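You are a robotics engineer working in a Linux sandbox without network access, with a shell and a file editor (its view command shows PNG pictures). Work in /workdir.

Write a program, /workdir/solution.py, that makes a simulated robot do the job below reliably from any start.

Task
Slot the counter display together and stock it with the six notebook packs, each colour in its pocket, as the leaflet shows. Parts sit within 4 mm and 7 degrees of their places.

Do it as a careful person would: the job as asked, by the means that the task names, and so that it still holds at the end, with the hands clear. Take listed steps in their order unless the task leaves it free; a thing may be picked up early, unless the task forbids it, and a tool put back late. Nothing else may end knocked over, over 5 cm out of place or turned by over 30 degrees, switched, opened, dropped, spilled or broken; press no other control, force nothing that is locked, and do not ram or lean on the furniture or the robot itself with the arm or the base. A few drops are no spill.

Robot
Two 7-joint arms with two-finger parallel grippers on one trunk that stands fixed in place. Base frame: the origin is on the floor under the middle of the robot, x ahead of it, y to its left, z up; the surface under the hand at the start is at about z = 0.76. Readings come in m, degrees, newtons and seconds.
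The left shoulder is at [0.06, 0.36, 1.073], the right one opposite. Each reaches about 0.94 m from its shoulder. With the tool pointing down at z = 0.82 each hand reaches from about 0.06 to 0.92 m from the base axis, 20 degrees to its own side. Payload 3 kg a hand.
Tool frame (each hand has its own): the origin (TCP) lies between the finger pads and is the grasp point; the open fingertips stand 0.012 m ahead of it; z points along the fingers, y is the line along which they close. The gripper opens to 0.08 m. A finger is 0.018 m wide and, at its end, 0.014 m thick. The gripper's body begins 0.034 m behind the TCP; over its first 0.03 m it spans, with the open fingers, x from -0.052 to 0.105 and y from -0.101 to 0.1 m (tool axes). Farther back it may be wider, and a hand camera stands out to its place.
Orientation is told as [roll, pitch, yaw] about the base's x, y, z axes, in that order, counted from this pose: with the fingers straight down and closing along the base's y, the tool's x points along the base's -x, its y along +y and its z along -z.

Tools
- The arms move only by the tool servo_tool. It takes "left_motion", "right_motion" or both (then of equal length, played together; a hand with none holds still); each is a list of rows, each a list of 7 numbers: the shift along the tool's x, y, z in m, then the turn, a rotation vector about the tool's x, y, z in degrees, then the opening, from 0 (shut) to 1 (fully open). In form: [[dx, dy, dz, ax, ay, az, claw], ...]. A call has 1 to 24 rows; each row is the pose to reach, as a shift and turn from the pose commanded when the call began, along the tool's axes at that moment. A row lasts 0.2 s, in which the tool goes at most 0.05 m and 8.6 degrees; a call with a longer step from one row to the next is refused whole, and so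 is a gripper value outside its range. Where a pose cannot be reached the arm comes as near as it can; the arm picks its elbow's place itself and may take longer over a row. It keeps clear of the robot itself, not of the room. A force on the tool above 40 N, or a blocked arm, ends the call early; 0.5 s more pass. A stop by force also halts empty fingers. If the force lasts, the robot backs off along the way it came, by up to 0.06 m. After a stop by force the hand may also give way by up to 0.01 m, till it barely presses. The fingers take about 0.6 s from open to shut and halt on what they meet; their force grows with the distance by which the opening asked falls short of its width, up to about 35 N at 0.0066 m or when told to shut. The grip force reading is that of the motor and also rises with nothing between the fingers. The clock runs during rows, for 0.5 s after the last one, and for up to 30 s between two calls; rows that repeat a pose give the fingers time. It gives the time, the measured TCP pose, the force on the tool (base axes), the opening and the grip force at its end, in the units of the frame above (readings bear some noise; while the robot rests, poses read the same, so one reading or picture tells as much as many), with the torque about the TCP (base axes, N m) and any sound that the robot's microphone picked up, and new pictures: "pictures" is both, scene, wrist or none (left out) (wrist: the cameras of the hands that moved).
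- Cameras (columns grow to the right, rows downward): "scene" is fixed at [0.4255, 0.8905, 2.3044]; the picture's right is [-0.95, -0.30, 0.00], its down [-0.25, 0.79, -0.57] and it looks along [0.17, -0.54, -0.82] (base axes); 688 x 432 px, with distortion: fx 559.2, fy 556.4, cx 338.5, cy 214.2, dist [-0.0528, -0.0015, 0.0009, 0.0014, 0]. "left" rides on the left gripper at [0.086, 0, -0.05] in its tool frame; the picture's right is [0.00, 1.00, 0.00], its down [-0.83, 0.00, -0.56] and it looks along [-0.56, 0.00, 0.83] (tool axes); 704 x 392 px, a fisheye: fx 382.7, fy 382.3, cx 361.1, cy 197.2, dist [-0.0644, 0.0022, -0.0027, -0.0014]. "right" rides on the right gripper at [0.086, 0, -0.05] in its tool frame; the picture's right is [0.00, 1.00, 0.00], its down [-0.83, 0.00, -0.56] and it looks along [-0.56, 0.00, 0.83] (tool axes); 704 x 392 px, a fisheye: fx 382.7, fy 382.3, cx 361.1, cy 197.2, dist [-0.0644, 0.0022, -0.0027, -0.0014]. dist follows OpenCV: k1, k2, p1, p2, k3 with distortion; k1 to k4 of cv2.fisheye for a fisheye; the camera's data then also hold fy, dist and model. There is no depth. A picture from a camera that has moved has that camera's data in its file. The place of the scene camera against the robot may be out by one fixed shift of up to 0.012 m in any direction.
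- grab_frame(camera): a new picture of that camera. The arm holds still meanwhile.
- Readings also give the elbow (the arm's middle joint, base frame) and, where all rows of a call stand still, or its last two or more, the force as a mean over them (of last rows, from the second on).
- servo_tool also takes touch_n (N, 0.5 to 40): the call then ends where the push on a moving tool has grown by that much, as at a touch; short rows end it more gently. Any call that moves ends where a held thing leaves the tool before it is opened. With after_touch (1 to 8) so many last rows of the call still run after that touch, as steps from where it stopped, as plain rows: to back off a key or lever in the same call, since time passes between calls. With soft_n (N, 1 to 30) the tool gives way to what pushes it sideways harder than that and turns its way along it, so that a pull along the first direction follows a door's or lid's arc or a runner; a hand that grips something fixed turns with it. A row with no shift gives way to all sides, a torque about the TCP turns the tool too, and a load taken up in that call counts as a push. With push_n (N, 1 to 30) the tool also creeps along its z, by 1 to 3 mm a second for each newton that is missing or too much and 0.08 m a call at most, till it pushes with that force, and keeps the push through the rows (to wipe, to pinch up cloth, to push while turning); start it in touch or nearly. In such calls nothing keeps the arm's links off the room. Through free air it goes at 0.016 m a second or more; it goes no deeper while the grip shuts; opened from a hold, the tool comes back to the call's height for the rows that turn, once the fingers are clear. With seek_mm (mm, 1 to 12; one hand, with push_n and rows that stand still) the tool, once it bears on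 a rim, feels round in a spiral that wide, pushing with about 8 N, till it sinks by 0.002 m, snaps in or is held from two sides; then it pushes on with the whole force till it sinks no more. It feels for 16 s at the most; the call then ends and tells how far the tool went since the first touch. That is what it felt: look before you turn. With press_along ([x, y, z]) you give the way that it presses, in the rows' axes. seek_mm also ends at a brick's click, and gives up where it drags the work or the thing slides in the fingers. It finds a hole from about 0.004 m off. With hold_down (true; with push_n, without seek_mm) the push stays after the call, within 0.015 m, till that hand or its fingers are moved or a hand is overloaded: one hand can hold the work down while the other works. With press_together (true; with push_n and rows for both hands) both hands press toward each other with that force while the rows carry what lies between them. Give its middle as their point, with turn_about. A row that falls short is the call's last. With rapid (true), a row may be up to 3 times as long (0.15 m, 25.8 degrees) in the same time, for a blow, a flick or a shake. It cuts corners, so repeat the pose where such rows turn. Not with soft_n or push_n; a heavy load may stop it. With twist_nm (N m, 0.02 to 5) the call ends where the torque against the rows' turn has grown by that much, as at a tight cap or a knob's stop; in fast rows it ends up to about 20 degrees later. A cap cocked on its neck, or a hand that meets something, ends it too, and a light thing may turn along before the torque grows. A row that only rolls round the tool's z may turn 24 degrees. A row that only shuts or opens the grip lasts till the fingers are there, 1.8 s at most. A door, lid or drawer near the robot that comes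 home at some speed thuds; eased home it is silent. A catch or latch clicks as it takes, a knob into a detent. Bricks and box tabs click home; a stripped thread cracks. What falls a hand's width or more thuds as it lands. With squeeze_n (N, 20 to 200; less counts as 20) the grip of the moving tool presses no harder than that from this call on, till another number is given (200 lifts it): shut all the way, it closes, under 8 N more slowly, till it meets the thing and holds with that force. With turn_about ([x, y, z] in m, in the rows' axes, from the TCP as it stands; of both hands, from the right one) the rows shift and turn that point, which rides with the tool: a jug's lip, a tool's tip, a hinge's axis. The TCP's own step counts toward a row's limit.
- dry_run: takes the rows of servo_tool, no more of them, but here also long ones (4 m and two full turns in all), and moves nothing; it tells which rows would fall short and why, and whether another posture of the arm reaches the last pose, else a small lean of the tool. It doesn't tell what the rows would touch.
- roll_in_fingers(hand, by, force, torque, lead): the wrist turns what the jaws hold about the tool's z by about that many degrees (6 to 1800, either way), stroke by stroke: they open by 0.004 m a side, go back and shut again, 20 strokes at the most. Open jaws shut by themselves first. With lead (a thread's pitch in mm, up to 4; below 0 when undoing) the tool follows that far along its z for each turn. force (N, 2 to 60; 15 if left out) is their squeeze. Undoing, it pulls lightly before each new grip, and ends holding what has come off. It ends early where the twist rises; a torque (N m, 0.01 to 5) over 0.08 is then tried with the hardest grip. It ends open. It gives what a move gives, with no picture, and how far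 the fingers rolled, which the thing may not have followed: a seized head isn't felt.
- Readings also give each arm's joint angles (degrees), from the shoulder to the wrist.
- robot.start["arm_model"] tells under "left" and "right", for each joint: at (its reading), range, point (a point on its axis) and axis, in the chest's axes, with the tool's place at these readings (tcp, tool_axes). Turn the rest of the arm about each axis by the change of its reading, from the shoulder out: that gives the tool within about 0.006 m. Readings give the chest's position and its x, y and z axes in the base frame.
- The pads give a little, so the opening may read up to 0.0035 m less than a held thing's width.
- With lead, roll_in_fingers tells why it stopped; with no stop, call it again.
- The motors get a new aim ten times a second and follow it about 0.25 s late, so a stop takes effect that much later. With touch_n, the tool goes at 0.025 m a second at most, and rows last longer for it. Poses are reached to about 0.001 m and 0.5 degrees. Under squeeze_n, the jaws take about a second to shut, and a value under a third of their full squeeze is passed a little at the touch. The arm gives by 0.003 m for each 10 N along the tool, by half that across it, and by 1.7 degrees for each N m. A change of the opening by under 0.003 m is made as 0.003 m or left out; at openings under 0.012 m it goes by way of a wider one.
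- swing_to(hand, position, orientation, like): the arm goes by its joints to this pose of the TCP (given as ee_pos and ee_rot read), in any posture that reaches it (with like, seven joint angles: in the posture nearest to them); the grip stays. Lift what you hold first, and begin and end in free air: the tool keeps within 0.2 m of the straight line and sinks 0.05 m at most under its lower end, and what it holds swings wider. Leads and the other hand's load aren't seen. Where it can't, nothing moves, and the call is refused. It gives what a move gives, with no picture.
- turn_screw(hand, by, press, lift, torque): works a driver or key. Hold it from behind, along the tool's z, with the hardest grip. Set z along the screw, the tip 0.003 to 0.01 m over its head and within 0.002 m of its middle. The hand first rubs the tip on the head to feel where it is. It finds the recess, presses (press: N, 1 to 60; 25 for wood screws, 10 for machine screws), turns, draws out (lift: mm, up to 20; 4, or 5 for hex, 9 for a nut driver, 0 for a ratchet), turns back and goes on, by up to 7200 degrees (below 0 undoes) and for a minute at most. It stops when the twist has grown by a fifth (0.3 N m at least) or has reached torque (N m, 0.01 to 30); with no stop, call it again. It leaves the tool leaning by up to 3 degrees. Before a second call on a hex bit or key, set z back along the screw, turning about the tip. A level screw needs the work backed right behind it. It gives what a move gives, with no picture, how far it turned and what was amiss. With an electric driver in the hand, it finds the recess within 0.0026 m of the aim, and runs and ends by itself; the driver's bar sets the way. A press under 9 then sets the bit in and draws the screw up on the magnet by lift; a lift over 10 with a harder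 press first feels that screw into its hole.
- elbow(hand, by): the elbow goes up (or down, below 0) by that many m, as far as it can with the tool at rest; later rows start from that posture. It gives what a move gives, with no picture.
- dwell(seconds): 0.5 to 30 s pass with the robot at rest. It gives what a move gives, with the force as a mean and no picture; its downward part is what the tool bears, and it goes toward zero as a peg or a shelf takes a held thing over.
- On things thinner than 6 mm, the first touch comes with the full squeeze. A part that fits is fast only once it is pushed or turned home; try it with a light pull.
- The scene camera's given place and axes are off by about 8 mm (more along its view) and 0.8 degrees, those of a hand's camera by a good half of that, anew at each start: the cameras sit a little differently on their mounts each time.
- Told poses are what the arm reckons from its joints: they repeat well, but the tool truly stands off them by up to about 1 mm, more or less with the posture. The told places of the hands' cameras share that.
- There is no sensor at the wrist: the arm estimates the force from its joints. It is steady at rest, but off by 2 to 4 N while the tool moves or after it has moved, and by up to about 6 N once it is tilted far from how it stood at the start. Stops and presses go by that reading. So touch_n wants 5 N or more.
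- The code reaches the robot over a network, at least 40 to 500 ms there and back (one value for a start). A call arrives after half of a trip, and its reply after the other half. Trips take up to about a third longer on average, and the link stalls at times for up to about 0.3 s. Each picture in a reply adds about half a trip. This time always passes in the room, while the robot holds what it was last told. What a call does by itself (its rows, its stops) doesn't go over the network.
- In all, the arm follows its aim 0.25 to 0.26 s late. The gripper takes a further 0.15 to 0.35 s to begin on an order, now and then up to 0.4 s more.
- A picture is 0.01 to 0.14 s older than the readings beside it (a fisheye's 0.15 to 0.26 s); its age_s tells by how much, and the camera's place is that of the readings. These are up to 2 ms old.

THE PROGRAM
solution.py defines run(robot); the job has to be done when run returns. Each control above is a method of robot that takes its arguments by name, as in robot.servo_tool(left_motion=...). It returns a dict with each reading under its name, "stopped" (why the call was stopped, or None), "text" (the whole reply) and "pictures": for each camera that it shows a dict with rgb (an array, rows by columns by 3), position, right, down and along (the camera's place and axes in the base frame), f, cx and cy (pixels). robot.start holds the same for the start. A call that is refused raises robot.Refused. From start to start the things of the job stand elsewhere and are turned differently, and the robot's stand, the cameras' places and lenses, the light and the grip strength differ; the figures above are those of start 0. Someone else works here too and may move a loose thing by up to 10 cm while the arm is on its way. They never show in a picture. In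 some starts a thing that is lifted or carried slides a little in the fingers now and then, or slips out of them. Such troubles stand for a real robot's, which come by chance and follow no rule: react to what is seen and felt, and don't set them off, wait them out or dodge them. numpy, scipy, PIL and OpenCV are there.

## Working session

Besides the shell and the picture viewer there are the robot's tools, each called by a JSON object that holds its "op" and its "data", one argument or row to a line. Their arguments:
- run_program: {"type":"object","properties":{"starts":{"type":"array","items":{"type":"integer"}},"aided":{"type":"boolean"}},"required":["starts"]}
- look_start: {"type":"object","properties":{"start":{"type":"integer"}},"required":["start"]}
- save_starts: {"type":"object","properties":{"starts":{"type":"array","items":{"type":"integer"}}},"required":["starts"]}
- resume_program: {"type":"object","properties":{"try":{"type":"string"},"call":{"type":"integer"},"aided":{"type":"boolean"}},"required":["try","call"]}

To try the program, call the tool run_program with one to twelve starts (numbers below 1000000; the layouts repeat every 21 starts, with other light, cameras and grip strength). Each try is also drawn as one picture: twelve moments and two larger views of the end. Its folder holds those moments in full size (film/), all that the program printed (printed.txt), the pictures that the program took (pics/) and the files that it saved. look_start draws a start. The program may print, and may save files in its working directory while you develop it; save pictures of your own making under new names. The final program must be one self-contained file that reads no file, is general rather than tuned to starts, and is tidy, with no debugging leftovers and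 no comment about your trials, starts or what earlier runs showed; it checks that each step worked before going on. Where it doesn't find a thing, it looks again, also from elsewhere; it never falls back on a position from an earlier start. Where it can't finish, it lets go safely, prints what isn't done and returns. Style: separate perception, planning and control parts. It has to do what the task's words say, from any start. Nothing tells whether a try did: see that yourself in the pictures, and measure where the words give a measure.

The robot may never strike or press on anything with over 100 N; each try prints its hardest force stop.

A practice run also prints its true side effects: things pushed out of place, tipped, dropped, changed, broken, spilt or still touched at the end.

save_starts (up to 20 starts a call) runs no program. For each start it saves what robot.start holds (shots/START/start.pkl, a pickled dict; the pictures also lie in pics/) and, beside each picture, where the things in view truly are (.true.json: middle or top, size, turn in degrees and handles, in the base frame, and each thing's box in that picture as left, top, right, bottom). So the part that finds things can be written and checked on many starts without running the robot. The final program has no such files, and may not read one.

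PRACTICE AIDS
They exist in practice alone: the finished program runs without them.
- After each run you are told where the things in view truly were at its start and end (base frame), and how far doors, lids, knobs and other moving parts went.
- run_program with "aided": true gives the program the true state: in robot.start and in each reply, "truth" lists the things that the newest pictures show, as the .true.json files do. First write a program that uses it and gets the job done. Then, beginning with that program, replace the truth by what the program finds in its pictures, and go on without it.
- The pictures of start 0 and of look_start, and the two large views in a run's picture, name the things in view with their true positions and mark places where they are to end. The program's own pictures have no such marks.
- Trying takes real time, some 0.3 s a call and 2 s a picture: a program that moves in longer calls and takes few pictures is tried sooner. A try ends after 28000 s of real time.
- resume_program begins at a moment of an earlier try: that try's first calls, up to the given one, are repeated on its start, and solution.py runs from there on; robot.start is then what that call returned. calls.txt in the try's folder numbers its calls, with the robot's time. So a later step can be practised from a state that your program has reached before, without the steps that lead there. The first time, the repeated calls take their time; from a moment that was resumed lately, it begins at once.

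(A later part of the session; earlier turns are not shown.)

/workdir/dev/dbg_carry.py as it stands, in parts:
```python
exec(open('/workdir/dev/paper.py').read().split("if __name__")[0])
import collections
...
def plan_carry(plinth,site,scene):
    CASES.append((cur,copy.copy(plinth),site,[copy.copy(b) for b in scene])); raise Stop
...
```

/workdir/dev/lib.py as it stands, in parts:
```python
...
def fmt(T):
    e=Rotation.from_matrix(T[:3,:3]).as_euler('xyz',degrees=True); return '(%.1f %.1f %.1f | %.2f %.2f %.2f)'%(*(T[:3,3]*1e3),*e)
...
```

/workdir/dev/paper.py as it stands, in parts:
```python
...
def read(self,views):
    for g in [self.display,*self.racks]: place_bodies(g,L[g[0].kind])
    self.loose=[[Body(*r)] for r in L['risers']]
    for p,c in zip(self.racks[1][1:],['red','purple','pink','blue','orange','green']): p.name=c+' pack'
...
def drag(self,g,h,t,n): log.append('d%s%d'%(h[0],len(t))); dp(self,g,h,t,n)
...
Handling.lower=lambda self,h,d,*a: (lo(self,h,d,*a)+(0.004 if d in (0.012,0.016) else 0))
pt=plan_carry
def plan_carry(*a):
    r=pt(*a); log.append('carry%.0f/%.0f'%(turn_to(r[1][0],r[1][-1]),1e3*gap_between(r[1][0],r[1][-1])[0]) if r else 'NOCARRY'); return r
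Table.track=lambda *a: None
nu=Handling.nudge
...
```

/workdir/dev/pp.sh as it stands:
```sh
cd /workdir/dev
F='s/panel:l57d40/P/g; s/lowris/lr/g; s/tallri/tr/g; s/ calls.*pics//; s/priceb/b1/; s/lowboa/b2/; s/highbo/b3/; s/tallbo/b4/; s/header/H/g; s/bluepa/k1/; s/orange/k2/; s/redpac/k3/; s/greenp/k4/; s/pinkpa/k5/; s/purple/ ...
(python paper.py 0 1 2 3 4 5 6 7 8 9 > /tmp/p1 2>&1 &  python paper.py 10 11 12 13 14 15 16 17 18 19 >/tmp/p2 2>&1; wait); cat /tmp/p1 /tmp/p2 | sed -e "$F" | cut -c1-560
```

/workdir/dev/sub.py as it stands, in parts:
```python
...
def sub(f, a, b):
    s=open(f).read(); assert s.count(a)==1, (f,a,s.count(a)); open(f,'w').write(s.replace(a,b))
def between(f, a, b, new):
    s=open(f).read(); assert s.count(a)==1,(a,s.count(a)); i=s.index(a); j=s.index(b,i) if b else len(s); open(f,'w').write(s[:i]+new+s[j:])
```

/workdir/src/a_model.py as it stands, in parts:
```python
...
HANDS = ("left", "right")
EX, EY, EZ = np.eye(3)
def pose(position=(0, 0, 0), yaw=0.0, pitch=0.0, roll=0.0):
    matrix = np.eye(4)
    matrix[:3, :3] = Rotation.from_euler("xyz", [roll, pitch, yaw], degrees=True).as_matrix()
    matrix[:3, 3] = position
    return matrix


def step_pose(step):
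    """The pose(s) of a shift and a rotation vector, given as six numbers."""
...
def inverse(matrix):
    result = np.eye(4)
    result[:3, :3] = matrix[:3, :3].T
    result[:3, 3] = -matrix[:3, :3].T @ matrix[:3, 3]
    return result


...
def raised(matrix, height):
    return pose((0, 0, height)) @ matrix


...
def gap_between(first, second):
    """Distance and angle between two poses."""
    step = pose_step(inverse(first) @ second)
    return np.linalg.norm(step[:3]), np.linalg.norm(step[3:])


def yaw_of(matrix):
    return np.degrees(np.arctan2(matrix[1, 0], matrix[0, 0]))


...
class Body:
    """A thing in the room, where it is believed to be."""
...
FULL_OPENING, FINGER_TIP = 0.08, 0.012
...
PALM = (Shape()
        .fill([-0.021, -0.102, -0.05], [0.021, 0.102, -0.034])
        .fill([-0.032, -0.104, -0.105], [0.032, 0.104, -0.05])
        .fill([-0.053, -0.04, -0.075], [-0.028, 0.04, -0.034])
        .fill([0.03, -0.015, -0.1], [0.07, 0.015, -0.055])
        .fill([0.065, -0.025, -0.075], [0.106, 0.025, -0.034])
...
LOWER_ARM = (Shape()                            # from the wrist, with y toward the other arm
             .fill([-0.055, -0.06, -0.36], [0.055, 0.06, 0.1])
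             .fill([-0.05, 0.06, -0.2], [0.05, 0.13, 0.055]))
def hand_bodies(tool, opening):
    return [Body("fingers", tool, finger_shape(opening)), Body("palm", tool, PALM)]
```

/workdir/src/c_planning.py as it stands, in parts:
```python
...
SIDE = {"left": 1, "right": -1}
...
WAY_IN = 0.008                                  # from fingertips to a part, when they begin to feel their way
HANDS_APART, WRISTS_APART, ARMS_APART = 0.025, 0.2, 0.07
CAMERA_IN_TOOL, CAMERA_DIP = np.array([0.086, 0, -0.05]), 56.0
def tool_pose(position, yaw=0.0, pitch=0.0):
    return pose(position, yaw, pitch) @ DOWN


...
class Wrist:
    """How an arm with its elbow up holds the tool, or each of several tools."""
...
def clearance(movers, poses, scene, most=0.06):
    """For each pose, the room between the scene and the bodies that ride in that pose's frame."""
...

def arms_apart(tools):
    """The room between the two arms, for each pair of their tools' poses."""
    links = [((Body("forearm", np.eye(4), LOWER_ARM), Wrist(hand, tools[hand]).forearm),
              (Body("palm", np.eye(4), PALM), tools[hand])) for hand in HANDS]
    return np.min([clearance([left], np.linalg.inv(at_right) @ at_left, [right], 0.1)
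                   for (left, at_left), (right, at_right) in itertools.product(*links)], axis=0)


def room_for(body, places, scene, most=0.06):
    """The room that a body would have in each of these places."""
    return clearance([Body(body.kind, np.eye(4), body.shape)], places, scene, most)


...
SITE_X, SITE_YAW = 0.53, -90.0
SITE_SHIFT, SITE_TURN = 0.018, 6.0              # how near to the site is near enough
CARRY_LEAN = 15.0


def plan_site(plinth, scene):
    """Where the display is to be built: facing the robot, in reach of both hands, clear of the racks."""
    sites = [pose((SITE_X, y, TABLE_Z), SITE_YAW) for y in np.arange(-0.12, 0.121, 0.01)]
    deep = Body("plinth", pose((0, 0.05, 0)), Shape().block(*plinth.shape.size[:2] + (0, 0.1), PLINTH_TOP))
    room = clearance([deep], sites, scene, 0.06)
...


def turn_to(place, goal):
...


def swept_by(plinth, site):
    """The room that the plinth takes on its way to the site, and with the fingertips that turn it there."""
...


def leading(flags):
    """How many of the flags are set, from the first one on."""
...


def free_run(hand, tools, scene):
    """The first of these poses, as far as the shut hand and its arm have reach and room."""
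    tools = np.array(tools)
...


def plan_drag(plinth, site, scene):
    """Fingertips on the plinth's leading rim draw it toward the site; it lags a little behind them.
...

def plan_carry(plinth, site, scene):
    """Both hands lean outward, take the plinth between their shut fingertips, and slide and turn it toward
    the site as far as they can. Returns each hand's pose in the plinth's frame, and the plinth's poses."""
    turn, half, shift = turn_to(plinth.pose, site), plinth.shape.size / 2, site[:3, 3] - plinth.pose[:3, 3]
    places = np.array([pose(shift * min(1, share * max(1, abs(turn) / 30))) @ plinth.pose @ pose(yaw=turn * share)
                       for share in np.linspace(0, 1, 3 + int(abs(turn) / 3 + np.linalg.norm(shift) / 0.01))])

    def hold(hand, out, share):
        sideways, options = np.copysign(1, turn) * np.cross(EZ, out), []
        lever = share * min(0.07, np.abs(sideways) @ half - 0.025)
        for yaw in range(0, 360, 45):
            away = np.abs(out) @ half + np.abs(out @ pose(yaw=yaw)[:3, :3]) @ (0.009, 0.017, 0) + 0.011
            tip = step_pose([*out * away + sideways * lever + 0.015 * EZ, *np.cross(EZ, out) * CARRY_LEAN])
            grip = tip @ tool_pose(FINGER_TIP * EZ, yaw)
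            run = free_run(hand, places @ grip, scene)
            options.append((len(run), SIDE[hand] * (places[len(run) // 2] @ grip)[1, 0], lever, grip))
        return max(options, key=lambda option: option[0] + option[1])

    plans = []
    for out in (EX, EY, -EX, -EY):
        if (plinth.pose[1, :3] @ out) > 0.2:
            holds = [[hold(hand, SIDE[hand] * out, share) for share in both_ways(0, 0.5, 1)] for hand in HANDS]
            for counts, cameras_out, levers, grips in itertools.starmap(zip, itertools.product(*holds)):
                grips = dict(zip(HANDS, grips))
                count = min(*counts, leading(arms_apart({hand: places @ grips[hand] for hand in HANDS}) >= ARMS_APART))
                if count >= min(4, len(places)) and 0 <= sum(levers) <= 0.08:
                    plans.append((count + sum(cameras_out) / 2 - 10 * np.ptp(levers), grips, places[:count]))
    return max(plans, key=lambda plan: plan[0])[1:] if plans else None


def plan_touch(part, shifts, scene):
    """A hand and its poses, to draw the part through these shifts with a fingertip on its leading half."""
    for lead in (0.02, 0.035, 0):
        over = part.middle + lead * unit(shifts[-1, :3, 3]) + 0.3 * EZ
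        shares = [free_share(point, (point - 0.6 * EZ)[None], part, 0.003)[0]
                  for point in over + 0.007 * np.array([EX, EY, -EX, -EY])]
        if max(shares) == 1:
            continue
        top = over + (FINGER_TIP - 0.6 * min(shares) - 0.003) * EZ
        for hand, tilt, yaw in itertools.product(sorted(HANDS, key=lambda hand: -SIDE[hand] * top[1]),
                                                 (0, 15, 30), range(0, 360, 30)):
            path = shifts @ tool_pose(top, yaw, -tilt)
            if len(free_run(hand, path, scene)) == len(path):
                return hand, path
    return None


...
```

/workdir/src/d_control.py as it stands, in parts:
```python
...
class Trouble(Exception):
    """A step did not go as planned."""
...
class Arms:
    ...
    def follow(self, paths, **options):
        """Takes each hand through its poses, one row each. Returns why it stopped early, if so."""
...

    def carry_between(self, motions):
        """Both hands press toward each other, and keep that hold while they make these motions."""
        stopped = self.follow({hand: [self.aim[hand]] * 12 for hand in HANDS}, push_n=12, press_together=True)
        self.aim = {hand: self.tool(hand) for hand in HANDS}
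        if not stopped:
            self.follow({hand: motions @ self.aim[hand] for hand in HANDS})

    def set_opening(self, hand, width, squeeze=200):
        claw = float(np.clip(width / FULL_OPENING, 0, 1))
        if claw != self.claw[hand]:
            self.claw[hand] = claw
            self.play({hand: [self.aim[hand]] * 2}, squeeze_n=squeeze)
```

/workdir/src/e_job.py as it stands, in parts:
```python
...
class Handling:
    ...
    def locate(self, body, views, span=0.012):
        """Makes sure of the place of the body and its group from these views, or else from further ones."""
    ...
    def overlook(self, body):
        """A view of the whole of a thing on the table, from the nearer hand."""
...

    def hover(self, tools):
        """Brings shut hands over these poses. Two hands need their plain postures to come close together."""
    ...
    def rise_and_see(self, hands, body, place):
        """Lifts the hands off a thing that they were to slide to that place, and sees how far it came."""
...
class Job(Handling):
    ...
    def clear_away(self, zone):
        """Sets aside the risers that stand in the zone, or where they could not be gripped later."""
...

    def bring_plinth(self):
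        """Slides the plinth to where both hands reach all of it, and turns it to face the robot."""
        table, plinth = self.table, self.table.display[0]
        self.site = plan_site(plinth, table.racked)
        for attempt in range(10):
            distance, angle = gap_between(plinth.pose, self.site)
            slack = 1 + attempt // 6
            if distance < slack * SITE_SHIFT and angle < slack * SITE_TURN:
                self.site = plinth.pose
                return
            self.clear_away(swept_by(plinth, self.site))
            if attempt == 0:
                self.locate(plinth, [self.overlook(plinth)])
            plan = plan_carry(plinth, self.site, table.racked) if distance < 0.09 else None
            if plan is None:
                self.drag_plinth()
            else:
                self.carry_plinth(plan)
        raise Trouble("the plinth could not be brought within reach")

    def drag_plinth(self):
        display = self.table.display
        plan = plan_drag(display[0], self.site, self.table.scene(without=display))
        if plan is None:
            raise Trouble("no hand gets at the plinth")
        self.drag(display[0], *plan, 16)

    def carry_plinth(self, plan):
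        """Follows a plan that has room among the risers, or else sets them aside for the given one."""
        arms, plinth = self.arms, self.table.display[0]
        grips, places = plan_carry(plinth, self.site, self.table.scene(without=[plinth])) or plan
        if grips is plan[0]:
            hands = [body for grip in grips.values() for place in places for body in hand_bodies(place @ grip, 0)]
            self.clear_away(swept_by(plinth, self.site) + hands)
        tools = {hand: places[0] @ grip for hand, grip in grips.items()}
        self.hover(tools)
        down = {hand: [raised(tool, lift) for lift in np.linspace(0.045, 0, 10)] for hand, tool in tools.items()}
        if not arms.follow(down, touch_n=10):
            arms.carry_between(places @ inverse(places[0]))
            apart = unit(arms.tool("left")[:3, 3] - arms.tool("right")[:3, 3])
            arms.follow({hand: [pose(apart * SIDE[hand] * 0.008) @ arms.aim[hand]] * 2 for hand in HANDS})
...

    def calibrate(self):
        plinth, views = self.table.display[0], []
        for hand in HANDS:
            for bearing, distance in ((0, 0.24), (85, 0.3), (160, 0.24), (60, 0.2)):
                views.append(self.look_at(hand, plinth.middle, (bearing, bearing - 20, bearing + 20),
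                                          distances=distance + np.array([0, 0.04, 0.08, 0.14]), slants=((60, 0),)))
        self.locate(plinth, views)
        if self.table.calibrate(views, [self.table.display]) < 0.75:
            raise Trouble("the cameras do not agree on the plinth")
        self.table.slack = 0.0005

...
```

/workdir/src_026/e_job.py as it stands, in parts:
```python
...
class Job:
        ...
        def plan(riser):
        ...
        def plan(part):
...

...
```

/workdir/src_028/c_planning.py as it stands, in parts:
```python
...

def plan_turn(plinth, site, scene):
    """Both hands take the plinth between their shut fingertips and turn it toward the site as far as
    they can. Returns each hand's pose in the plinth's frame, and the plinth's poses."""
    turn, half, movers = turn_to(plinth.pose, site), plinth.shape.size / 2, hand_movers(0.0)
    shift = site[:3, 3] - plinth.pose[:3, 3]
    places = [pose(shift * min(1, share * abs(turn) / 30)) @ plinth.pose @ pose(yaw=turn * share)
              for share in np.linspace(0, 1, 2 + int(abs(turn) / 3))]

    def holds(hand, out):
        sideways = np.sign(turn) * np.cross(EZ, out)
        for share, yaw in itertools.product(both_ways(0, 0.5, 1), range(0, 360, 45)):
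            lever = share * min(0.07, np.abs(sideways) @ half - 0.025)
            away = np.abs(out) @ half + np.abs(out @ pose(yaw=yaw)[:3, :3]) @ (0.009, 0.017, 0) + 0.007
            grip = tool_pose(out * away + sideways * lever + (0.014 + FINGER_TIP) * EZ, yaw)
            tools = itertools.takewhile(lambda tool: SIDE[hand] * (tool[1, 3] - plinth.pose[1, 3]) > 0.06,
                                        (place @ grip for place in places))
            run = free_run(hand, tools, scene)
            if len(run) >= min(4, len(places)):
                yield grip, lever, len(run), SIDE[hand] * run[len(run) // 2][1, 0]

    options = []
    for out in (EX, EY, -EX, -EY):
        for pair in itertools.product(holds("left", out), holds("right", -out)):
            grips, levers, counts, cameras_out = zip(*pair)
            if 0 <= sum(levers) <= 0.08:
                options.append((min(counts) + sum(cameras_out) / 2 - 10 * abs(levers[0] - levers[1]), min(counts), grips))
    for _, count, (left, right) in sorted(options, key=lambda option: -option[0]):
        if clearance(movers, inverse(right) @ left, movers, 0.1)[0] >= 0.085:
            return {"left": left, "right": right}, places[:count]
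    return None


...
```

```bash
cd /workdir/dev; cat > dbg3.py <<'E'
exec(open('/workdir/dev/lib.py').read())
CASES=pickle.load(open('/tmp/carry_cases.pkl','rb'))
for c,P,site,sc in CASES:
    if c not in map(int,sys.argv[2:]): continue
    lean=float(sys.argv[1])
    plinth=Body('plinth',P); scene=[Body(k,p) for k,p in sc]
    turn, half, shift = turn_to(plinth.pose, site), plinth.shape.size / 2, site[:3, 3] - plinth.pose[:3, 3]
    places = np.array([pose(shift * min(1, share * max(1, abs(turn) / 30))) @ plinth.pose @ pose(yaw=turn * share)
                       for share in np.linspace(0, 1, 3 + int(abs(turn) / 3 + np.linalg.norm(shift) / 0.01))])
    for out in (EX,EY,-EX,-EY):
        if plinth.pose[1,:3]@out<=0.2: continue
        print(c,' out',out,plinth.pose[:2,:3]@out)
        G={}
        for hand in HANDS:
            o=out*SIDE[hand]; G[hand]=[]
            for yaw in range(0,360,45):
                away = np.abs(o) @ half + np.abs(o @ pose(yaw=yaw)[:3, :3]) @ (0.009, 0.017, 0) + 0.011
                tip = step_pose([*o * away + 0.015 * EZ, *np.cross(EZ, o) * lean])
                G[hand].append(tip @ tool_pose(FINGER_TIP * EZ, yaw))
        print(np.array([[arms_apart({'left':places[:1]@l,'right':places[:1]@r})[0] for r in G['right']] for l in G['left']]).round(3))
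        for h in HANDS: print(h,fmt(places[0]@G[h][0]),fmt(Wrist(h,places[0]@G[h][0]).forearm))
E
python dbg3.py 15 7 5; python dbg3.py 0 7
```

```text
5  out [0. 1. 0.] [0.0349 0.9994]
[[-0.007 -0.006 -0.011 -0.006 -0.007 -0.006 -0.011 -0.006]
 [-0.006 -0.005 -0.01  -0.005 -0.006 -0.005 -0.01  -0.005]
 [-0.014 -0.012 -0.019 -0.012 -0.014 -0.012 -0.019 -0.012]
 [-0.006 -0.005 -0.01  -0.005 -0.006 -0.005 -0.01  -0.005]
 [-0.007 -0.006 -0.011 -0.006 -0.007 -0.006 -0.011 -0.006]
 [-0.006 -0.005 -0.01  -0.005 -0.006 -0.005 -0.01  -0.005]
 [-0.014 -0.012 -0.019 -0.012 -0.014 -0.012 -0.019 -0.012]
 [-0.006 -0.005 -0.01  -0.005 -0.006 -0.005 -0.01  -0.005]]
left (520.7 130.0 786.6 | -165.00 0.00 178.00) (442.9 147.6 996.9 | 163.61 -12.55 28.90)
right (511.7 -125.1 786.6 | 165.00 0.00 178.00) (432.9 -137.2 996.9 | 163.28 10.51 147.62)
7  out [0. 1. 0.] [0.9781 0.2079]
[[-0.005 -0.004 -0.01  -0.004 -0.005 -0.004 -0.01  -0.004]
 [-0.004 -0.003 -0.009 -0.003 -0.004 -0.003 -0.009 -0.003]
 [-0.01  -0.009 -0.015 -0.009 -0.01  -0.009 -0.015 -0.009]
 [-0.004 -0.003 -0.009 -0.003 -0.004 -0.003 -0.009 -0.003]
 [-0.005 -0.004 -0.01  -0.004 -0.005 -0.004 -0.01  -0.004]
 [-0.004 -0.003 -0.009 -0.003 -0.004 -0.003 -0.009 -0.003]
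 [-0.01  -0.009 -0.015 -0.009 -0.01  -0.009 -0.015 -0.009]
 [-0.004 -0.003 -0.009 -0.003 -0.004 -0.003 -0.009 -0.003]]
left (641.1 -34.2 786.6 | -165.00 -0.00 102.00) (615.8 14.0 1004.8 | 166.08 -48.96 -13.27)
right (391.4 -87.3 786.6 | 165.00 0.00 102.00) (424.2 -100.2 1008.8 | -170.87 -20.42 -1.56)
7  out [-1. -0. -0.] [-0.2079  0.9781]
[[0.054 0.063 0.062 0.063 0.054 0.063 0.062 0.063]
 [0.055 0.064 0.063 0.064 0.055 0.064 0.063 0.064]
 [0.055 0.064 0.062 0.064 0.055 0.064 0.062 0.064]
 [0.055 0.064 0.063 0.064 0.055 0.064 0.063 0.064]
 [0.054 0.063 0.062 0.063 0.054 0.063 0.062 0.063]
 [0.055 0.064 0.063 0.064 0.055 0.064 0.063 0.064]
 [0.055 0.064 0.062 0.064 0.055 0.064 0.062 0.064]
 [0.055 0.064 0.063 0.064 0.055 0.064 0.063 0.064]]
left (483.4 93.9 786.6 | 180.00 15.00 102.00) (405.4 90.2 997.5 | 162.17 -3.93 42.61)
right (549.1 -215.4 786.6 | 180.00 -15.00 102.00) (480.3 -233.7 999.9 | 165.55 16.73 151.32)
7  out [0. 1. 0.] [0.9781 0.2079]
[[-0.021 -0.    -0.026 -0.    -0.021 -0.    -0.026 -0.   ]
 [-0.02   0.001 -0.026  0.001 -0.02   0.001 -0.026  0.001]
 [-0.025 -0.005 -0.031 -0.005 -0.025 -0.005 -0.031 -0.005]
 [-0.02   0.001 -0.026  0.001 -0.02   0.001 -0.026  0.001]
 [-0.021 -0.    -0.026 -0.    -0.021 -0.    -0.026 -0.   ]
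 [-0.02   0.001 -0.026  0.001 -0.02   0.001 -0.026  0.001]
 [-0.025 -0.005 -0.031 -0.005 -0.025 -0.005 -0.031 -0.005]
 [-0.02   0.001 -0.026  0.001 -0.02   0.001 -0.026  0.001]]
left (638.0 -34.8 787.0 | 180.00 0.00 102.00) (565.4 14.8 994.0 | 180.00 -42.74 -34.34)
right (394.5 -86.6 787.0 | 180.00 0.00 102.00) (326.3 -142.3 994.0 | 180.00 13.46 -140.74)
7  out [-1. -0. -0.] [-0.2079  0.9781]
[[0.1   0.1   0.1   0.1   0.1   0.1   0.1   0.1  ]
 [0.097 0.1   0.1   0.1   0.097 0.1   0.1   0.1  ]
 [0.099 0.1   0.1   0.1   0.099 0.1   0.1   0.1  ]
 [0.1   0.096 0.1   0.1   0.1   0.096 0.1   0.1  ]
 [0.097 0.1   0.1   0.1   0.097 0.1   0.1   0.1  ]
 [0.097 0.1   0.1   0.1   0.097 0.1   0.1   0.1  ]
 [0.099 0.1   0.1   0.1   0.099 0.1   0.1   0.1  ]
 [0.1   0.096 0.1   0.1   0.1   0.096 0.1   0.1  ]]
left (484.0 90.9 787.0 | 180.00 0.00 102.00) (409.7 138.0 994.0 | 180.00 -20.09 -32.40)
right (548.5 -212.3 787.0 | 180.00 0.00 102.00) (464.3 -237.8 994.0 | -180.00 20.88 -163.18)
```

```bash
cd /workdir/dev; cat > dbg4.py <<'E'
exec(open('/workdir/dev/lib.py').read())
for d in (0.155,0.118):
  for lean in (-10,0,7,15,30):
    for fw in (0,15):
      row=[]
      for a in range(-70,71,10):
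        P=pose((0.53,0,0.76),a); T={}
        for h in HANDS:
            o=EY*SIDE[h]
            tip=P@step_pose([*o*d+0.015*EZ,*np.cross(EZ,o)*lean])
            t=tip@tool_pose(FINGER_TIP*EZ,90*SIDE[h])
            c=pose(tip[:3,3]); t=c@pose(pitch=-fw)@inverse(c)@t
            T[h]=t[None]
        row.append(arms_apart(T)[0]*1e3)
      print(d,lean,fw,np.round(row).astype(int))
E
python dbg4.py
```

```text
0.155 -10 0 [-19   1  23  46  68  70  70  61  70  70  68  46  23   3 -18]
0.155 -10 15 [53 74 74 75 74 73 72 70 72 73 74 75 74 74 53]
0.155 0 0 [24 54 60 67 82 95 98 82 98 95 82 67 60 54 24]
0.155 0 15 [36 55 70 84 95 97 98 98 98 97 95 86 71 59 38]
0.155 7 0 [65 90 92 85 83 80 88 88 88 81 83 85 92 90 65]
0.155 7 15 [ 0  7 28 49 76 90 70 76 74 89 76 52 34 14  0]
0.155 15 0 [52 69 77 73 68 54 44 44 47 58 63 72 77 69 51]
0.155 15 15 [ 59  72  71  60  54  81  94  77 100  80  54  60  71  70  57]
0.155 30 0 [100 100 100 100 100 100 100 100 100 100 100 100 100 100 100]
0.155 30 15 [100 100 100 100 100 100 100 100 100 100 100 100 100 100 100]
0.118 -10 0 [-68 -47 -28 -10  -3  -3  -3  -3  -3  -3  -3 -10 -28 -47 -68]
0.118 -10 15 [16 12  6  1  0  0 -1 -3 -1  0  0  1  6 12 16]
0.118 0 0 [-23   1  21  24  24  24  24  21  24  24  24  24  21   1 -23]
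0.118 0 15 [ 8 18 19 21 22 23 24 24 24 23 22 21 20 20  8]
0.118 7 0 [12 32 37 37 37 24 27 26 27 25 37 37 37 32 12]
0.118 7 15 [-48 -34 -11  18  38  38  38  37  36  38  38  16 -13 -33 -45]
0.118 15 0 [  3   6  -1  -9  -7 -25 -13 -12 -13 -19  -4  -9  -2   6   3]
0.118 15 15 [ -3   2  -5 -14  -8   8  12   3  23   8  -8 -14  -5   2  -3]
0.118 30 0 [85 85 85 85 85 85 85 85 85 85 85 85 85 85 85]
0.118 30 15 [100 100 100 100  99  95  90  85  90  95  99 100 100 100  98]
```

```bash
cd /workdir; cat dev/sub.py; cat > /tmp/e1.py <<'E'
exec(open('/workdir/dev/sub.py').read())
between(C,'def plan_carry(plinth, site, scene):','def plan_touch(', '''def plan_turn(plinth, site, scene):
    """Two shut hands push the plinth on opposite sides, near opposite corners, and so turn it toward the site as far
    as they can. Returns each hand's poses, which begin and end clear of the plinth, and the place that it comes to."""
    turn, half, shift = turn_to(plinth.pose, site), plinth.shape.size / 2, site[:3, 3] - plinth.pose[:3, 3]
    places = np.array([pose(shift * min(1, share * max(1, abs(turn) / 30))) @ plinth.pose @ pose(yaw=turn * share)
                       for share in np.linspace(0, 1, 3 + int(abs(turn) / 3 + np.linalg.norm(shift) / 0.01))])

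    def pushes(hand, out, inset):
        sideways = np.copysign(1, turn) * np.cross(EZ, out)
        point = (out + sideways) * half - sideways * inset + (0.014 + FINGER_TIP) * EZ
        grips = [tool_pose(point + out * (np.abs(out @ pose(yaw=yaw)[:3, :3]) @ (0.009, 0.016, 0)), yaw) for yaw in range(0, 360, 30)]
        clear = pose(out * 0.011)
        count, grip = max(((min(len(free_run(hand, places @ tool, scene)) for tool in (grip, clear @ grip)), grip) for grip in grips),
                          key=lambda option: option[0] + SIDE[hand] * (places[option[0] // 2] @ option[1])[1, 0])
        return count, places @ grip, places @ clear @ grip

    plans = []
    for out, inset in itertools.product((EX, EY, -EX, -EY), (0.025, 0.05)):
        counts, touching, clear = (dict(zip(HANDS, values)) for values in zip(*(pushes(hand, SIDE[hand] * out, inset) for hand in HANDS)))
        count = min(*counts.values(), leading(arms_apart(touching) >= ARMS_APART))
        if count >= 3 and clear["left"][0, 1, 3] > clear["right"][0, 1, 3]:
            plans.append((count, {hand: [clear[hand][0], *touching[hand][:count], clear[hand][count - 1]] for hand in HANDS}, places[count - 1]))
    return max(plans, key=lambda plan: plan[0])[1:] if plans else None


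''')
sub(C,'CARRY_LEAN = 15.0\n','')
sub(C,'0.025, 0.2, 0.07','0.025, 0.2, 0.06')
E
python /tmp/e1.py; cd dev; cat > dbg5.py <<'E'
exec(open('/workdir/dev/lib.py').read())
CASES=pickle.load(open('/tmp/carry_cases.pkl','rb'))
for c,P,site,sc in CASES:
    scene=[Body(k,p) for k,p in sc]; res=[]; t=time.time(); n=0
    for yaw0 in ([yaw_of(P)] if len(sys.argv)<2 else [89,91]):
        plinth=Body('plinth',pose(P[:3,3],yaw0)); res.append('|%.0f:'%turn_to(plinth.pose,site))
        for k in range(8):
            if abs(turn_to(plinth.pose,site))<6: break
            r=plan_turn(plinth,site,scene); n+=1
            if r is None: res.append('NONE'); break
            res.append('%.0f'%turn_to(plinth.pose,r[1])); plinth.pose=r[1]
    print(c,' '.join(res),'%.1fs'%((time.time()-t)/max(n,1)))
E
python dbg5.py; python dbg5.py 1
```

```text
T='/workdir/src/bc_table.py'
A,B,S,C,D,J=['/workdir/src/'+n+'.py' for n in ('a_model','b_perception','bb_search','c_planning','d_control','e_job')]
def sub(f, a, b):
    s=open(f).read(); assert s.count(a)==1, (f,a,s.count(a)); open(f,'w').write(s.replace(a,b))
def between(f, a, b, new):
    s=open(f).read(); assert s.count(a)==1,(a,s.count(a)); i=s.index(a); j=s.index(b,i) if b else len(s); open(f,'w').write(s[:i]+new+s[j:])
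0 |134: 40 NONE 1.9s
2 |-175: NONE 2.1s
5 |-88: -58 -30 1.6s
6 |27: 27 1.5s
7 |-12: -12 1.4s
9 |-12: -12 1.3s
10 |-14: -14 1.5s
11 |177: 46 32 9 23 14 NONE 1.8s
12 |10: 10 1.3s
14 |-13: -11 1.5s
16 |6: 6 1.4s
17 |-59: -56 1.7s
0 |-179: -17 -55 -29 -52 -26 |179: 49 35 NONE 1.8s
2 |-179: -6 -54 -9 -32 -34 -45 |179: 45 44 23 17 NONE 1.8s
5 |-179: -77 -11 NONE |179: 74 20 54 31 1.6s
6 |-179: -74 -28 -57 -20 |179: 71 15 54 40 1.5s
7 |-179: -6 NONE |179: 23 20 41 29 6 NONE 1.7s
9 |-179: -20 -55 -26 -73 |179: 48 44 20 17 39 11 1.7s
10 |-179: -71 -20 -76 -11 |179: 63 41 17 59 1.5s
11 |-179: -17 -55 -32 -25 -47 |179: 48 32 9 20 17 NONE 1.7s
12 |-179: -74 -11 NONE |179: 74 23 54 28 1.6s
14 |-179: -11 -38 -23 -20 -6 -14 NONE |179: 14 12 55 20 NONE 1.8s
16 |-179: -20 -52 -29 -70 -8 |179: 48 44 20 22 45 1.5s
17 |-179: -49 -29 -14 -52 -35 |179: 58 38 14 17 53 1.6s
```

```bash
cd /workdir/dev; cat > dbg5.py <<'E'
exec(open('/workdir/dev/lib.py').read())
CASES=pickle.load(open('/tmp/carry_cases.pkl','rb'))
dx=float(sys.argv[1])
for c,P,site,sc in CASES:
    scene=[Body(k,p) for k,p in sc]; res=[]; t=time.time(); n=0
    site=pose((-dx,0,0))@site
    for yaw0 in [89,91]:
        plinth=Body('plinth',pose(site[:3,3]-(0.014,0,0),yaw0)); res.append('|%.0f:'%turn_to(plinth.pose,site))
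        for k in range(8):
            if abs(turn_to(plinth.pose,site))<6: break
            r=plan_turn(plinth,site,scene); n+=1
            if r is None: res.append('NONE'); break
            res.append('%.0f'%turn_to(plinth.pose,r[1])); plinth.pose=r[1]
    print(c,' '.join(res),'%.1fs'%((time.time()-t)/max(n,1)),flush=True)
E
(python dbg5.py 0.03 > /tmp/o1 & python dbg5.py 0.055 > /tmp/o2; wait); cat /tmp/o1; echo; cat /tmp/o2
```

```text
0 |-179: -77 -26 -74 |179: 71 23 42 42 1.6s
2 |-179: -34 -55 -12 -53 -25 |179: 48 38 41 41 11 1.5s
5 |-179: -28 -75 -70 |179: 28 75 70 1.5s
6 |-179: -82 -11 NONE |179: 94 71 14 1.5s
7 |-179: -31 -58 -9 -76 |179: 48 46 36 48 1.6s
9 |-179: -80 -14 -85 |179: 71 20 51 37 1.6s
10 |-179: -80 -9 -77 -14 |179: 82 20 77 1.5s
11 |-179: -37 -58 -62 -22 |179: 68 15 54 42 1.5s
12 |-179: -26 -75 -70 -8 |179: 31 70 73 1.5s
14 |-179: -74 -20 -28 -45 -11 |179: 34 49 17 6 70 1.5s
16 |-179: -77 -20 -82 |179: 71 20 48 40 1.5s
17 |-179: -85 -82 -11 |179: 34 55 12 36 42 1.3s

0 |-179: -85 -17 -77 |179: 102 65 11 1.5s
2 |-179: -77 -20 -80 |179: 71 23 71 14 1.5s
5 |-179: -31 -58 -90 |179: 31 70 78 1.5s
6 |-179: -45 -52 -81 |179: 94 85 1.4s
7 |-179: -77 -20 -82 |179: 71 23 71 14 1.4s
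9 |-179: -37 -58 -84 |179: 102 63 14 1.5s
10 |-179: -97 -82 |179: 37 70 72 1.5s
11 |-179: -85 -20 -74 |179: 97 65 17 1.5s
12 |-179: -102 -77 |179: 34 70 75 1.5s
14 |-179: -71 -20 -48 -40 |179: 80 23 71 1.5s
16 |-179: -37 -55 -87 |179: 97 68 14 1.4s
17 |-179: -85 -80 -14 |179: 111 68 1.5s
```

```bash
cd /workdir; cat > /tmp/e2.py <<'E'
exec(open('/workdir/dev/sub.py').read())
between(C,'def plan_turn(plinth, site, scene):','def plan_touch(', '''def plan_turn(plinth, site, scene):
    """Two shut hands push the plinth on opposite sides, near opposite corners, and so turn it toward the site's
    bearing as far as they can. Returns each hand's poses, which begin and end clear of it, and its last pose."""
    turn, half = turn_to(plinth.pose, site), plinth.shape.size / 2
    places = np.array([plinth.pose @ pose(yaw=yaw) for yaw in np.linspace(0, turn, 3 + int(abs(turn) / 3))])

    def push(hand, out, inset):
        sideways, options = np.sign(turn) * np.cross(EZ, out), []
        for yaw in range(0, 360, 30):
            finger = np.abs(out @ pose(yaw=yaw)[:3, :3]) @ (0.009, 0.016, 0)
            touching, clear = (places @ tool_pose(out * (half + finger + gap) + sideways * (half - inset)
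                                                  + (0.014 + FINGER_TIP) * EZ, yaw) for gap in (0, 0.011))
            options.append((min(len(free_run(hand, tools, scene)) for tools in (touching, clear)), touching, clear))
        return max(options, key=lambda option: option[0] + SIDE[hand] * option[1][option[0] // 2, 1, 0])

    plans = []
    for out, inset in itertools.product((EX, EY, -EX, -EY), (0.025, 0.05)):
        counts, touching, clear = zip(*(push(hand, SIDE[hand] * out, inset) for hand in HANDS))
        count = min(*counts, leading(arms_apart(*touching) >= ARMS_APART))
        if count >= 3 and touching[0][0, 1, 3] > touching[1][0, 1, 3]:
            paths = [[off[0], *on[:count], off[count - 1]] for on, off in zip(touching, clear)]
            plans.append((dict(zip(HANDS, paths)), places[count - 1]))
    return max(plans, key=lambda plan: len(plan[0]["left"]), default=None)


''')
between(C,'def arms_apart(tools):','def room_for(','''def arms_apart(*tools):
    """The room between the two arms, for each pair of poses of the left tool and the right one."""
    links = [((Body("forearm", np.eye(4), LOWER_ARM), Wrist(hand, poses).forearm), (Body("palm", np.eye(4), PALM), poses))
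             for hand, poses in zip(HANDS, tools)]
    return np.min([clearance([left], np.linalg.inv(at_right) @ at_left, [right], 0.1)
                   for (left, at_left), (right, at_right) in itertools.product(*links)], axis=0)


''')
sub(C,'''SITE_SHIFT, SITE_TURN = 0.018, 6.0              # how near to the site is near enough
''','''SITE_SHIFT, SITE_TURN = 0.018, 6.0              # how near to the site is near enough
TURNING_ROOM = 0.055                            # the plinth is turned this much nearer, away from the racks
''')
between(J,'    def bring_plinth(self):','    def calibrate(self):','''    def bring_plinth(self):
        """Turns the plinth to face the robot, and slides it to where both hands reach all of it."""
        table, plinth = self.table, self.table.display[0]
        self.site = plan_site(plinth, table.racked)
        for attempt in range(14):
            slack = 1 + attempt // 9
            facing = abs(turn_to(plinth.pose, self.site)) < slack * SITE_TURN
            goal = self.site if facing else pose(-TURNING_ROOM * EX) @ self.site
            distance = gap_between(plinth.pose, goal)[0]
            if facing and distance < slack * SITE_SHIFT:
                self.site = plinth.pose
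                return
            self.clear_away(swept_by(plinth, goal))
            if attempt == 0:
                self.locate(plinth, [self.overlook(plinth)])
            if facing or distance > 0.03 or not self.turn_plinth(goal):
                self.drag_plinth(goal)
        raise Trouble("the plinth could not be brought within reach")

    def drag_plinth(self, goal):
        display = self.table.display
        plan = plan_drag(display[0], goal, self.table.scene(without=display))
        if plan is None:
            raise Trouble("no hand gets at the plinth")
        self.drag(display[0], *plan, 16)

    def turn_plinth(self, goal):
        """Turns the plinth some way; risers that stand in the hands' way are set aside first. Tells whether there was a way."""
        arms, table, plinth = self.arms, self.table, self.table.display[0]
        plan = plan_turn(plinth, goal, table.racked)
        if plan is None:
            return False
        paths, place = plan
        if any(len(free_run(hand, path, table.scene(without=[plinth]))) < len(path) for hand, path in paths.items()):
            hands = [body for path in paths.values() for tool in path for body in hand_bodies(tool, 0)]
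            self.clear_away(swept_by(plinth, goal) + hands)
        self.hover({hand: path[0] for hand, path in paths.items()})
        down = {hand: [raised(path[0], lift) for lift in np.linspace(0.045, 0, 10)] for hand, path in paths.items()}
        if not arms.follow(down, touch_n=10):
            arms.follow(paths)
        self.rise_and_see(HANDS, plinth, place)
        return True

''')
between(D,'    def carry_between(self, motions):','    def set_opening(','')
E
python /tmp/e2.py; grep -n "HANDS =" src/*.py; grep -n "carry\|plan_carry" dev/*.py | grep -v "^dev/dbg\|^dev/x_" | head; python - <<'E'
s=open('/workdir/dev/paper.py').read()
i=s.index('pt=plan_carry'); j=s.index('Table.track=')
s=s[:i]+'''pt=plan_turn
def plan_turn(p,*a):
    r=pt(p,*a); log.append('turn%.0f'%(turn_to(p.pose,r[1])) if r else 'NOTURN'); return r
'''+s[j:]
open('/workdir/dev/paper.py','w').write(s)
E
bash dev/pp.sh | cut -c1-330
```

```text
src/a_model.py:27:HANDS = ("left", "right")
dev/hooks.py:29:_wrap(Job, 'carry_plinth', lambda s, p: _log(' carry', _fmt(p[1][0]), _fmt(p[1][-1])), lambda s, c, r, *a: _log(' carried to', _fmt(s.table.display[0].pose)))
dev/paper.py:53:pt=plan_carry
dev/paper.py:54:def plan_carry(*a):
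dev/paper.py:55:    r=pt(*a); log.append('carry%.0f/%.0f'%(turn_to(r[1][0],r[1][-1]),1e3*gap_between(r[1][0],r[1][-1])[0]) if r else 'NOCARRY'); return r
0 [ 0.5343 -0.05  ] tr:r0d40 lr:l0d24 dr20 turn50 tr:r0d40 turn70 turn14 dr20 P P S75/0[ lr:l0d13 b1:l0d13 ] P priceb:l-68d13 b2:l-68d13 b3:l-68d40 b4:l-35d40 S75/0[ H:l0d40 ] lr:l0d24 v101 lr:l0d24 v101 tr:r0d40 v117 tr:r0d40 v117 k1:r12d36 k2:r-12d36p15u v7 k3:r0d18 k4:r24d36 v8 k5:r0d36 v8 k6:r0d36 v8 post:r-7d40p18uc-2.3 pos
1 [ 0.5156 -0.0587] lr:r0d13 lr:l0d13 dr20 P P S95/0[ lr:l0d13 b1:l0d13 ] P priceb:l-68d13 b2:l-68d13 b3:l-68d40 b4:l-35d40 S95/0[ H:l0d40 ] lr:l0d24 v101 lr:r0d13 v90 tr:r0d40 v117 tr:r0d40 v117 k1:r34d36 k2:r0d36 k3:r0d18 k4:r0d36 v8 k5:r0d36 v8 k6:r0d36 v8 post:r-7d40p36uc0.1 post:r-7d40p42uc1.0 REACH H:l0d40 | 487 14s
2 [ 0.5344 -0.0601] tr:r0d40 tr:r0d40 lr:l0d13 dr20 turn-79 tr:r0d40 tr:r0d40 turn-8 turn-85 dr20 P P S65/0[ lr:l0d13 b1:l0d13 ] P priceb:l-68d13 b2:l-68d13 b3:l-68d40 b4:l-35d40 S65/0[ H:l0d40 ] lr:l0d24 v101 lr:l0d24 v101 tr:r0d40 v117 tr:r0d40 v117 k1:r0d36 k2:r-34d36 k3:r0d36 v8 k4:r0d36 v8 k5:r0d36 v8 k6:r0d36 v8 post:r-7d4
3 [ 0.5157 -0.0659] tr:r0d40 lr:r0d24 dr20 P P S75/0[ b1:l0d13 ] P priceb:l-68d13 b2:l-68d13 b3:l-68d40 b4:l-35d40 S75/0[ H:l0d40 ] lr:l0d24 v101 lr:r0d24 v101 tr:r0d40 v117 tr:r0d40 v117 k1:r0d18 k2:r34d36 k3:r12d36 v8 k4:r0d36 v8 k5:r0d36 v8 k6:r0d36 v8 S40/20[ post:r-7d40p24dc0.5 ] post:r-7d40p18uc-2.4 post:r-7d40p18uc-2.3 H:
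4 [0.5167 0.0289] tr:r0d40 lr:l0d13 dl20 P P S85/0[ lr:l0d13 b1:l0d13 ] P priceb:l-68d13 b2:l-68d13 b3:l-68d40 b4:l-35d40 S85/0[ H:l0d40 ] lr:l0d24 v101 lr:l0d24 v101 tr:r0d40 v117 tr:r30d40 v117 k1:r24d36 k2:r12d36 k3:r0d36 v8 k4:r34d36p30d v11 k5:r0d36 v8 k6:r0d36 v8 post:r-7d40p12uc-2.3 post:r-7d40p12uc-2.5 H:l0d40 | 488 13s
5 [ 0.5343 -0.0001] tr:l0d40 lr:l0d13 dr11 NUDGE20 lr:r-30d13 dr20 turn-88 tr:l0d40 dr20 P P S75/0[ tr:l0d40 b1:l0d13 ] P priceb:l-68d13 b2:l-68d13 b3:l-68d40 b4:l-35d40 S75/0[ H:l0d40 ] lr:l0d24 v101 lr:r0d24 v101 tr:l0d40 v117 tr:r0d40 v117 k1:r12d36 k2:r-12d36p15u v7 k3:r0d18 k4:r34d36 v8 k5:r0d36 v8 k6:r0d36 v8 post:r-7d40p1
6 [ 0.5344 -0.0999] tr:r0d40 lr:l30d24 lr:l0d24 dr20 turn27 dr20 P P S75/0[ tr:l0d40 b1:l0d13 ] P priceb:l-68d13 b2:l-68d13 b3:l-68d40 b4:l-35d40 S75/0[ H:l0d40 ] lr:l0d24 v101 lr:l30d24 v101 tr:r0d40 v117 tr:r0d40 v117 k1:r0d18 k2:r-12d18p15u k3:r0d36 v8 k4:r12d36 v8 k5:r0d36 v8 k6:r0d36 v8 post:r-7d40p12uc-2.4 post:r-7d40p24uc
7 [ 0.5343 -0.06  ] tr:r0d40 lr:r0d13 lr:r0d24p20u dr20 turn-12 dr20 P P P b1:l-68d13 b2:l-68d13 b3:l-68d40 S55/0[ lr:l0d24 H:l0d40 ] b4:l-35d40 S55/0[ H:l0d40 ] lr:l0d24 v101 lr:r0d13 v90 tr:r-15d40 v117 tr:r0d40 v117 k1:r0d18 k2:r0d36 k3:r12d36 v8 S40/0[ k6:r0d36 ] k4:r0d36 v8 S40/0[ purple:r0d36 ] k5:r0d36 v8 purple:r0d36 v8 
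8 [ 0.516 -0.021] lr:l0d24 lr:r0d24 dr20 P P S85/0[ dl11 NUDGE40 lr:l0d24 b1:l0d13 ] P priceb:l-68d13 b2:l-68d13 b3:l-68d40 b4:l-35d40 S85/0[ H:l0d40 ] lr:l0d24 v101 TWIST lr:r-30d13p20d TWIST v92 tr:r0d40 v117 tr:r0d40 v117 k1:r0d36 k2:r0d36 k3:r0d18 k4:r0d36 v8 k5:r0d36 v8 k6:r0d36 v8 post:r-7d40p30uc-1.7 post:r-7d40p30uc-1.8 
9 [ 0.5343 -0.06  ] tr:r0d40 lr:r0d24 dr20 turn-12 tr:r0d40 tr:l0d26p20u dr20 P P S85/0[ lr:l0d24 b1:l0d13 ] P priceb:l-68d13 b2:l-68d13 b3:l-68d40 b4:l-35d40 S85/0[ H:l0d40 ] lr:r0d24 v101 lr:l0d24 v101 tr:r0d40 v117 tr:l0d40 v117 k1:r0d18 k2:r0d18 k3:r24d36 v8 k4:r0d36 v8 k5:r0d36 v8 k6:r0d36 v8 post:r-7d40p24uc-2.0 post:r-7d4
10 [0.5344 0.07  ] tr:r0d40 lr:l0d24 dl20 turn-14 tr:r0d40 dl20 P P S85/0[ lr:l15d13 b1:l0d13 ] P priceb:l-68d13 b2:l-68d13 b3:l-68d40 b4:l-35d40 S85/0[ H:l0d40 ] lr:l0d24 v101 lr:l0d24 v101 tr:r0d40 v117 tr:r0d40 v117 k1:r0d18 k2:r12d36 k3:r24d36 v8 k4:r0d36 v8 k5:r0d36 v8 k6:r0d36 v8 post:r-7d40p24uc-1.8 post:r-7d40p24uc-2.0 H
11 [ 0.5345 -0.0901] tr:r0d40 lr:l0d24 lr:l0d24 dr11 NUDGE60 tr:r30d40 dr20 turn93 tr:r0d40 turn67 turn17 dr20 P P S85/0[ lr:l0d24 lr:l0d24 b1:l0d13 ] P priceb:l-68d13 b2:l-68d13 b3:l-68d40 b4:l-35d40 S85/0[ H:l0d40 ] lr:l0d24 v101 lr:l0d24 v101 tr:r0d40 v117 tr:r0d40 v117 k1:r0d36 k2:r-24d18p30uc1.9 v5 k3:r0d36 v8 k4:r0d36 v8 k
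12 [0.5344 0.03  ] tr:r0d40 lr:l0d24 lr:l0d24 dl20 turn10 dl20 P P S85/0[ lr:l0d24 b1:l0d13 ] P priceb:l-68d13 b2:l-68d13 b3:l-68d40 b4:l-35d40 S85/0[ H:l0d40 ] lr:l0d24 v101 lr:l0d24 v101 tr:r0d40 v117 tr:r0d40 v117 k1:r12d36 k2:r0d36 k3:r0d36 v8 k4:r0d36 v8 k5:r0d36 v8 k6:r0d36 v8 S40/20[ post:r-7d40p36dc1.9 ] post:r-7d40p24uc
13 [0.517  0.0405] tr:l0d40 lr:r0d24 lr:l0d13 dl20 P P P b1:l-68d13 b2:l-68d13 b3:l-68d40 S55/0[ lr:l0d13 H:l0d40 ] b4:l-35d40 S55/0[ H:l0d40 ] lr:l0d24 v101 lr:r0d24 v101 tr:l-30d26 v103 tr:r-15d13p20u v92 k1:r0d18 k2:r0d18 k3:r0d36 v8 k4:r0d36 v8 k5:r0d36 v8 k6:r0d36 v8 S40/20[ post:r-7d40p30uc-1.2 ] post:r-7d40p24uc-1.9 post:
14 [0.5345 0.05  ] tr:l0d40 lr:r0d24 lr:r0d24 dr11 NUDGE80 dl20 turn-13 tr:l0d40 dl20 P P S75/0[ tr:l0d40 b1:l0d13 ] P priceb:l-68d13 b2:l-68d13 b3:l-68d40 b4:l-35d40 S75/0[ H:l0d40 ] lr:r0d24 v101 lr:r0d24 v101 tr:l0d40 v117 tr:r-30d40p20d v119 k1:r0d18 k2:r0d27p15u k3:r0d36 v8 k4:r0d36 v8 k5:r0d36 v8 k6:r0d36 v8 post:r-7d40p12
15 [ 0.5174 -0.0809] tr:r0d40 lr:l0d24 lr:r0d13p20u dr20 P P S75/0[ lr:l0d24 b1:l0d13 ] P priceb:l-68d13 b2:l-68d13 b3:l-68d40 b4:l-35d40 S75/0[ H:l0d40 ] lr:l0d24 v101 lr:r15d24 v101 tr:r15d40 v117 tr:r0d40 v117 k1:r0d18 k2:r0d36 k3:r24d36 v8 k4:r0d36 v8 k5:r0d36 v8 k6:r0d36 v8 post:r-7d40p24uc-2.1 post:r-7d40p30dc0.2 H:l0d40 |
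16 [ 0.5344 -0.0703] tr:r0d40 lr:l0d13 lr:r0d24 dr20 turn6 dr20 P P S95/0[ lr:l0d13 b1:l0d13 ] P priceb:l-68d13 b2:l-68d13 b3:l-68d40 b4:l-35d40 S95/0[ H:l0d40 ] lr:l0d24 v101 lr:l0d24 v101 tr:r0d40 v117 tr:r0d40 v117 k1:r0d36 k2:r0d36 k3:r0d36 v8 k4:r0d36 v8 k5:r0d36 v8 k6:r0d36 v8 post:r-7d40p18dc-0.3 post:r-7d40p30dc0.2 H:l0d
17 [0.5343 0.05  ] lr:r0d24 dl20 turn-59 tr:l0d40 dl20 P P S75/0[ lr:l0d24 b1:l0d13 ] P priceb:l-68d13 b2:l-68d13 b3:l-68d40 b4:l-35d40 S75/0[ H:l0d40 ] lr:l0d24 v101 lr:r0d24 v101 tr:l0d40 v117 tr:r0d40 v117 k1:r0d18 k2:r24d36 k3:r0d36 v8 k4:r0d36 v8 k5:r0d36 v8 k6:r0d36 v8 post:r-7d40p30uc-1.6 post:r-7d40p36uc0.1 H:l0d40 | 515
18 [0.5134 0.0278] lr:l0d24 lr:r0d24 dl11 NUDGE110 tr:l30d40p20d TWIST dl20 P P P b1:l-68d13 b2:l-68d13 b3:l-68d40 S35/0[ tr:l0d40 dr11 NUDGE40 H:l0d40 ] b4:l-35d40 S35/0[ H:l0d40 ] lr:r-30d13 v90 lr:l-30d13 v90 tr:l0d40 v117 tr:r0d40 v117 k1:r0d18 k2:r0d36 k3:r0d18 k4:r0d36 v8 k5:r0d36 v8 k6:r0d36 v8 S40/20[ post:r-7d40p54dc5.3
19 [ 0.5152 -0.0995] tr:r0d40 lr:l0d24 lr:l0d24 dr20 P P S95/0[ lr:l0d24 dl11 NUDGE20 b1:l0d13 ] P priceb:l-68d13 b2:l-68d13 b3:l-68d40 b4:l-35d40 S95/0[ H:l0d40 ] lr:l0d24 v101 lr:r-30d13p20d v92 tr:r-15d40 v117 tr:r30d40 v117 k1:r0d18 k2:r0d36 k3:r34d36 v8 k4:r24d36 v8 k5:r0d36 v8 k6:r0d36 v8 post:r-7d40p18uc-2.3 post:r-7d40p2
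```

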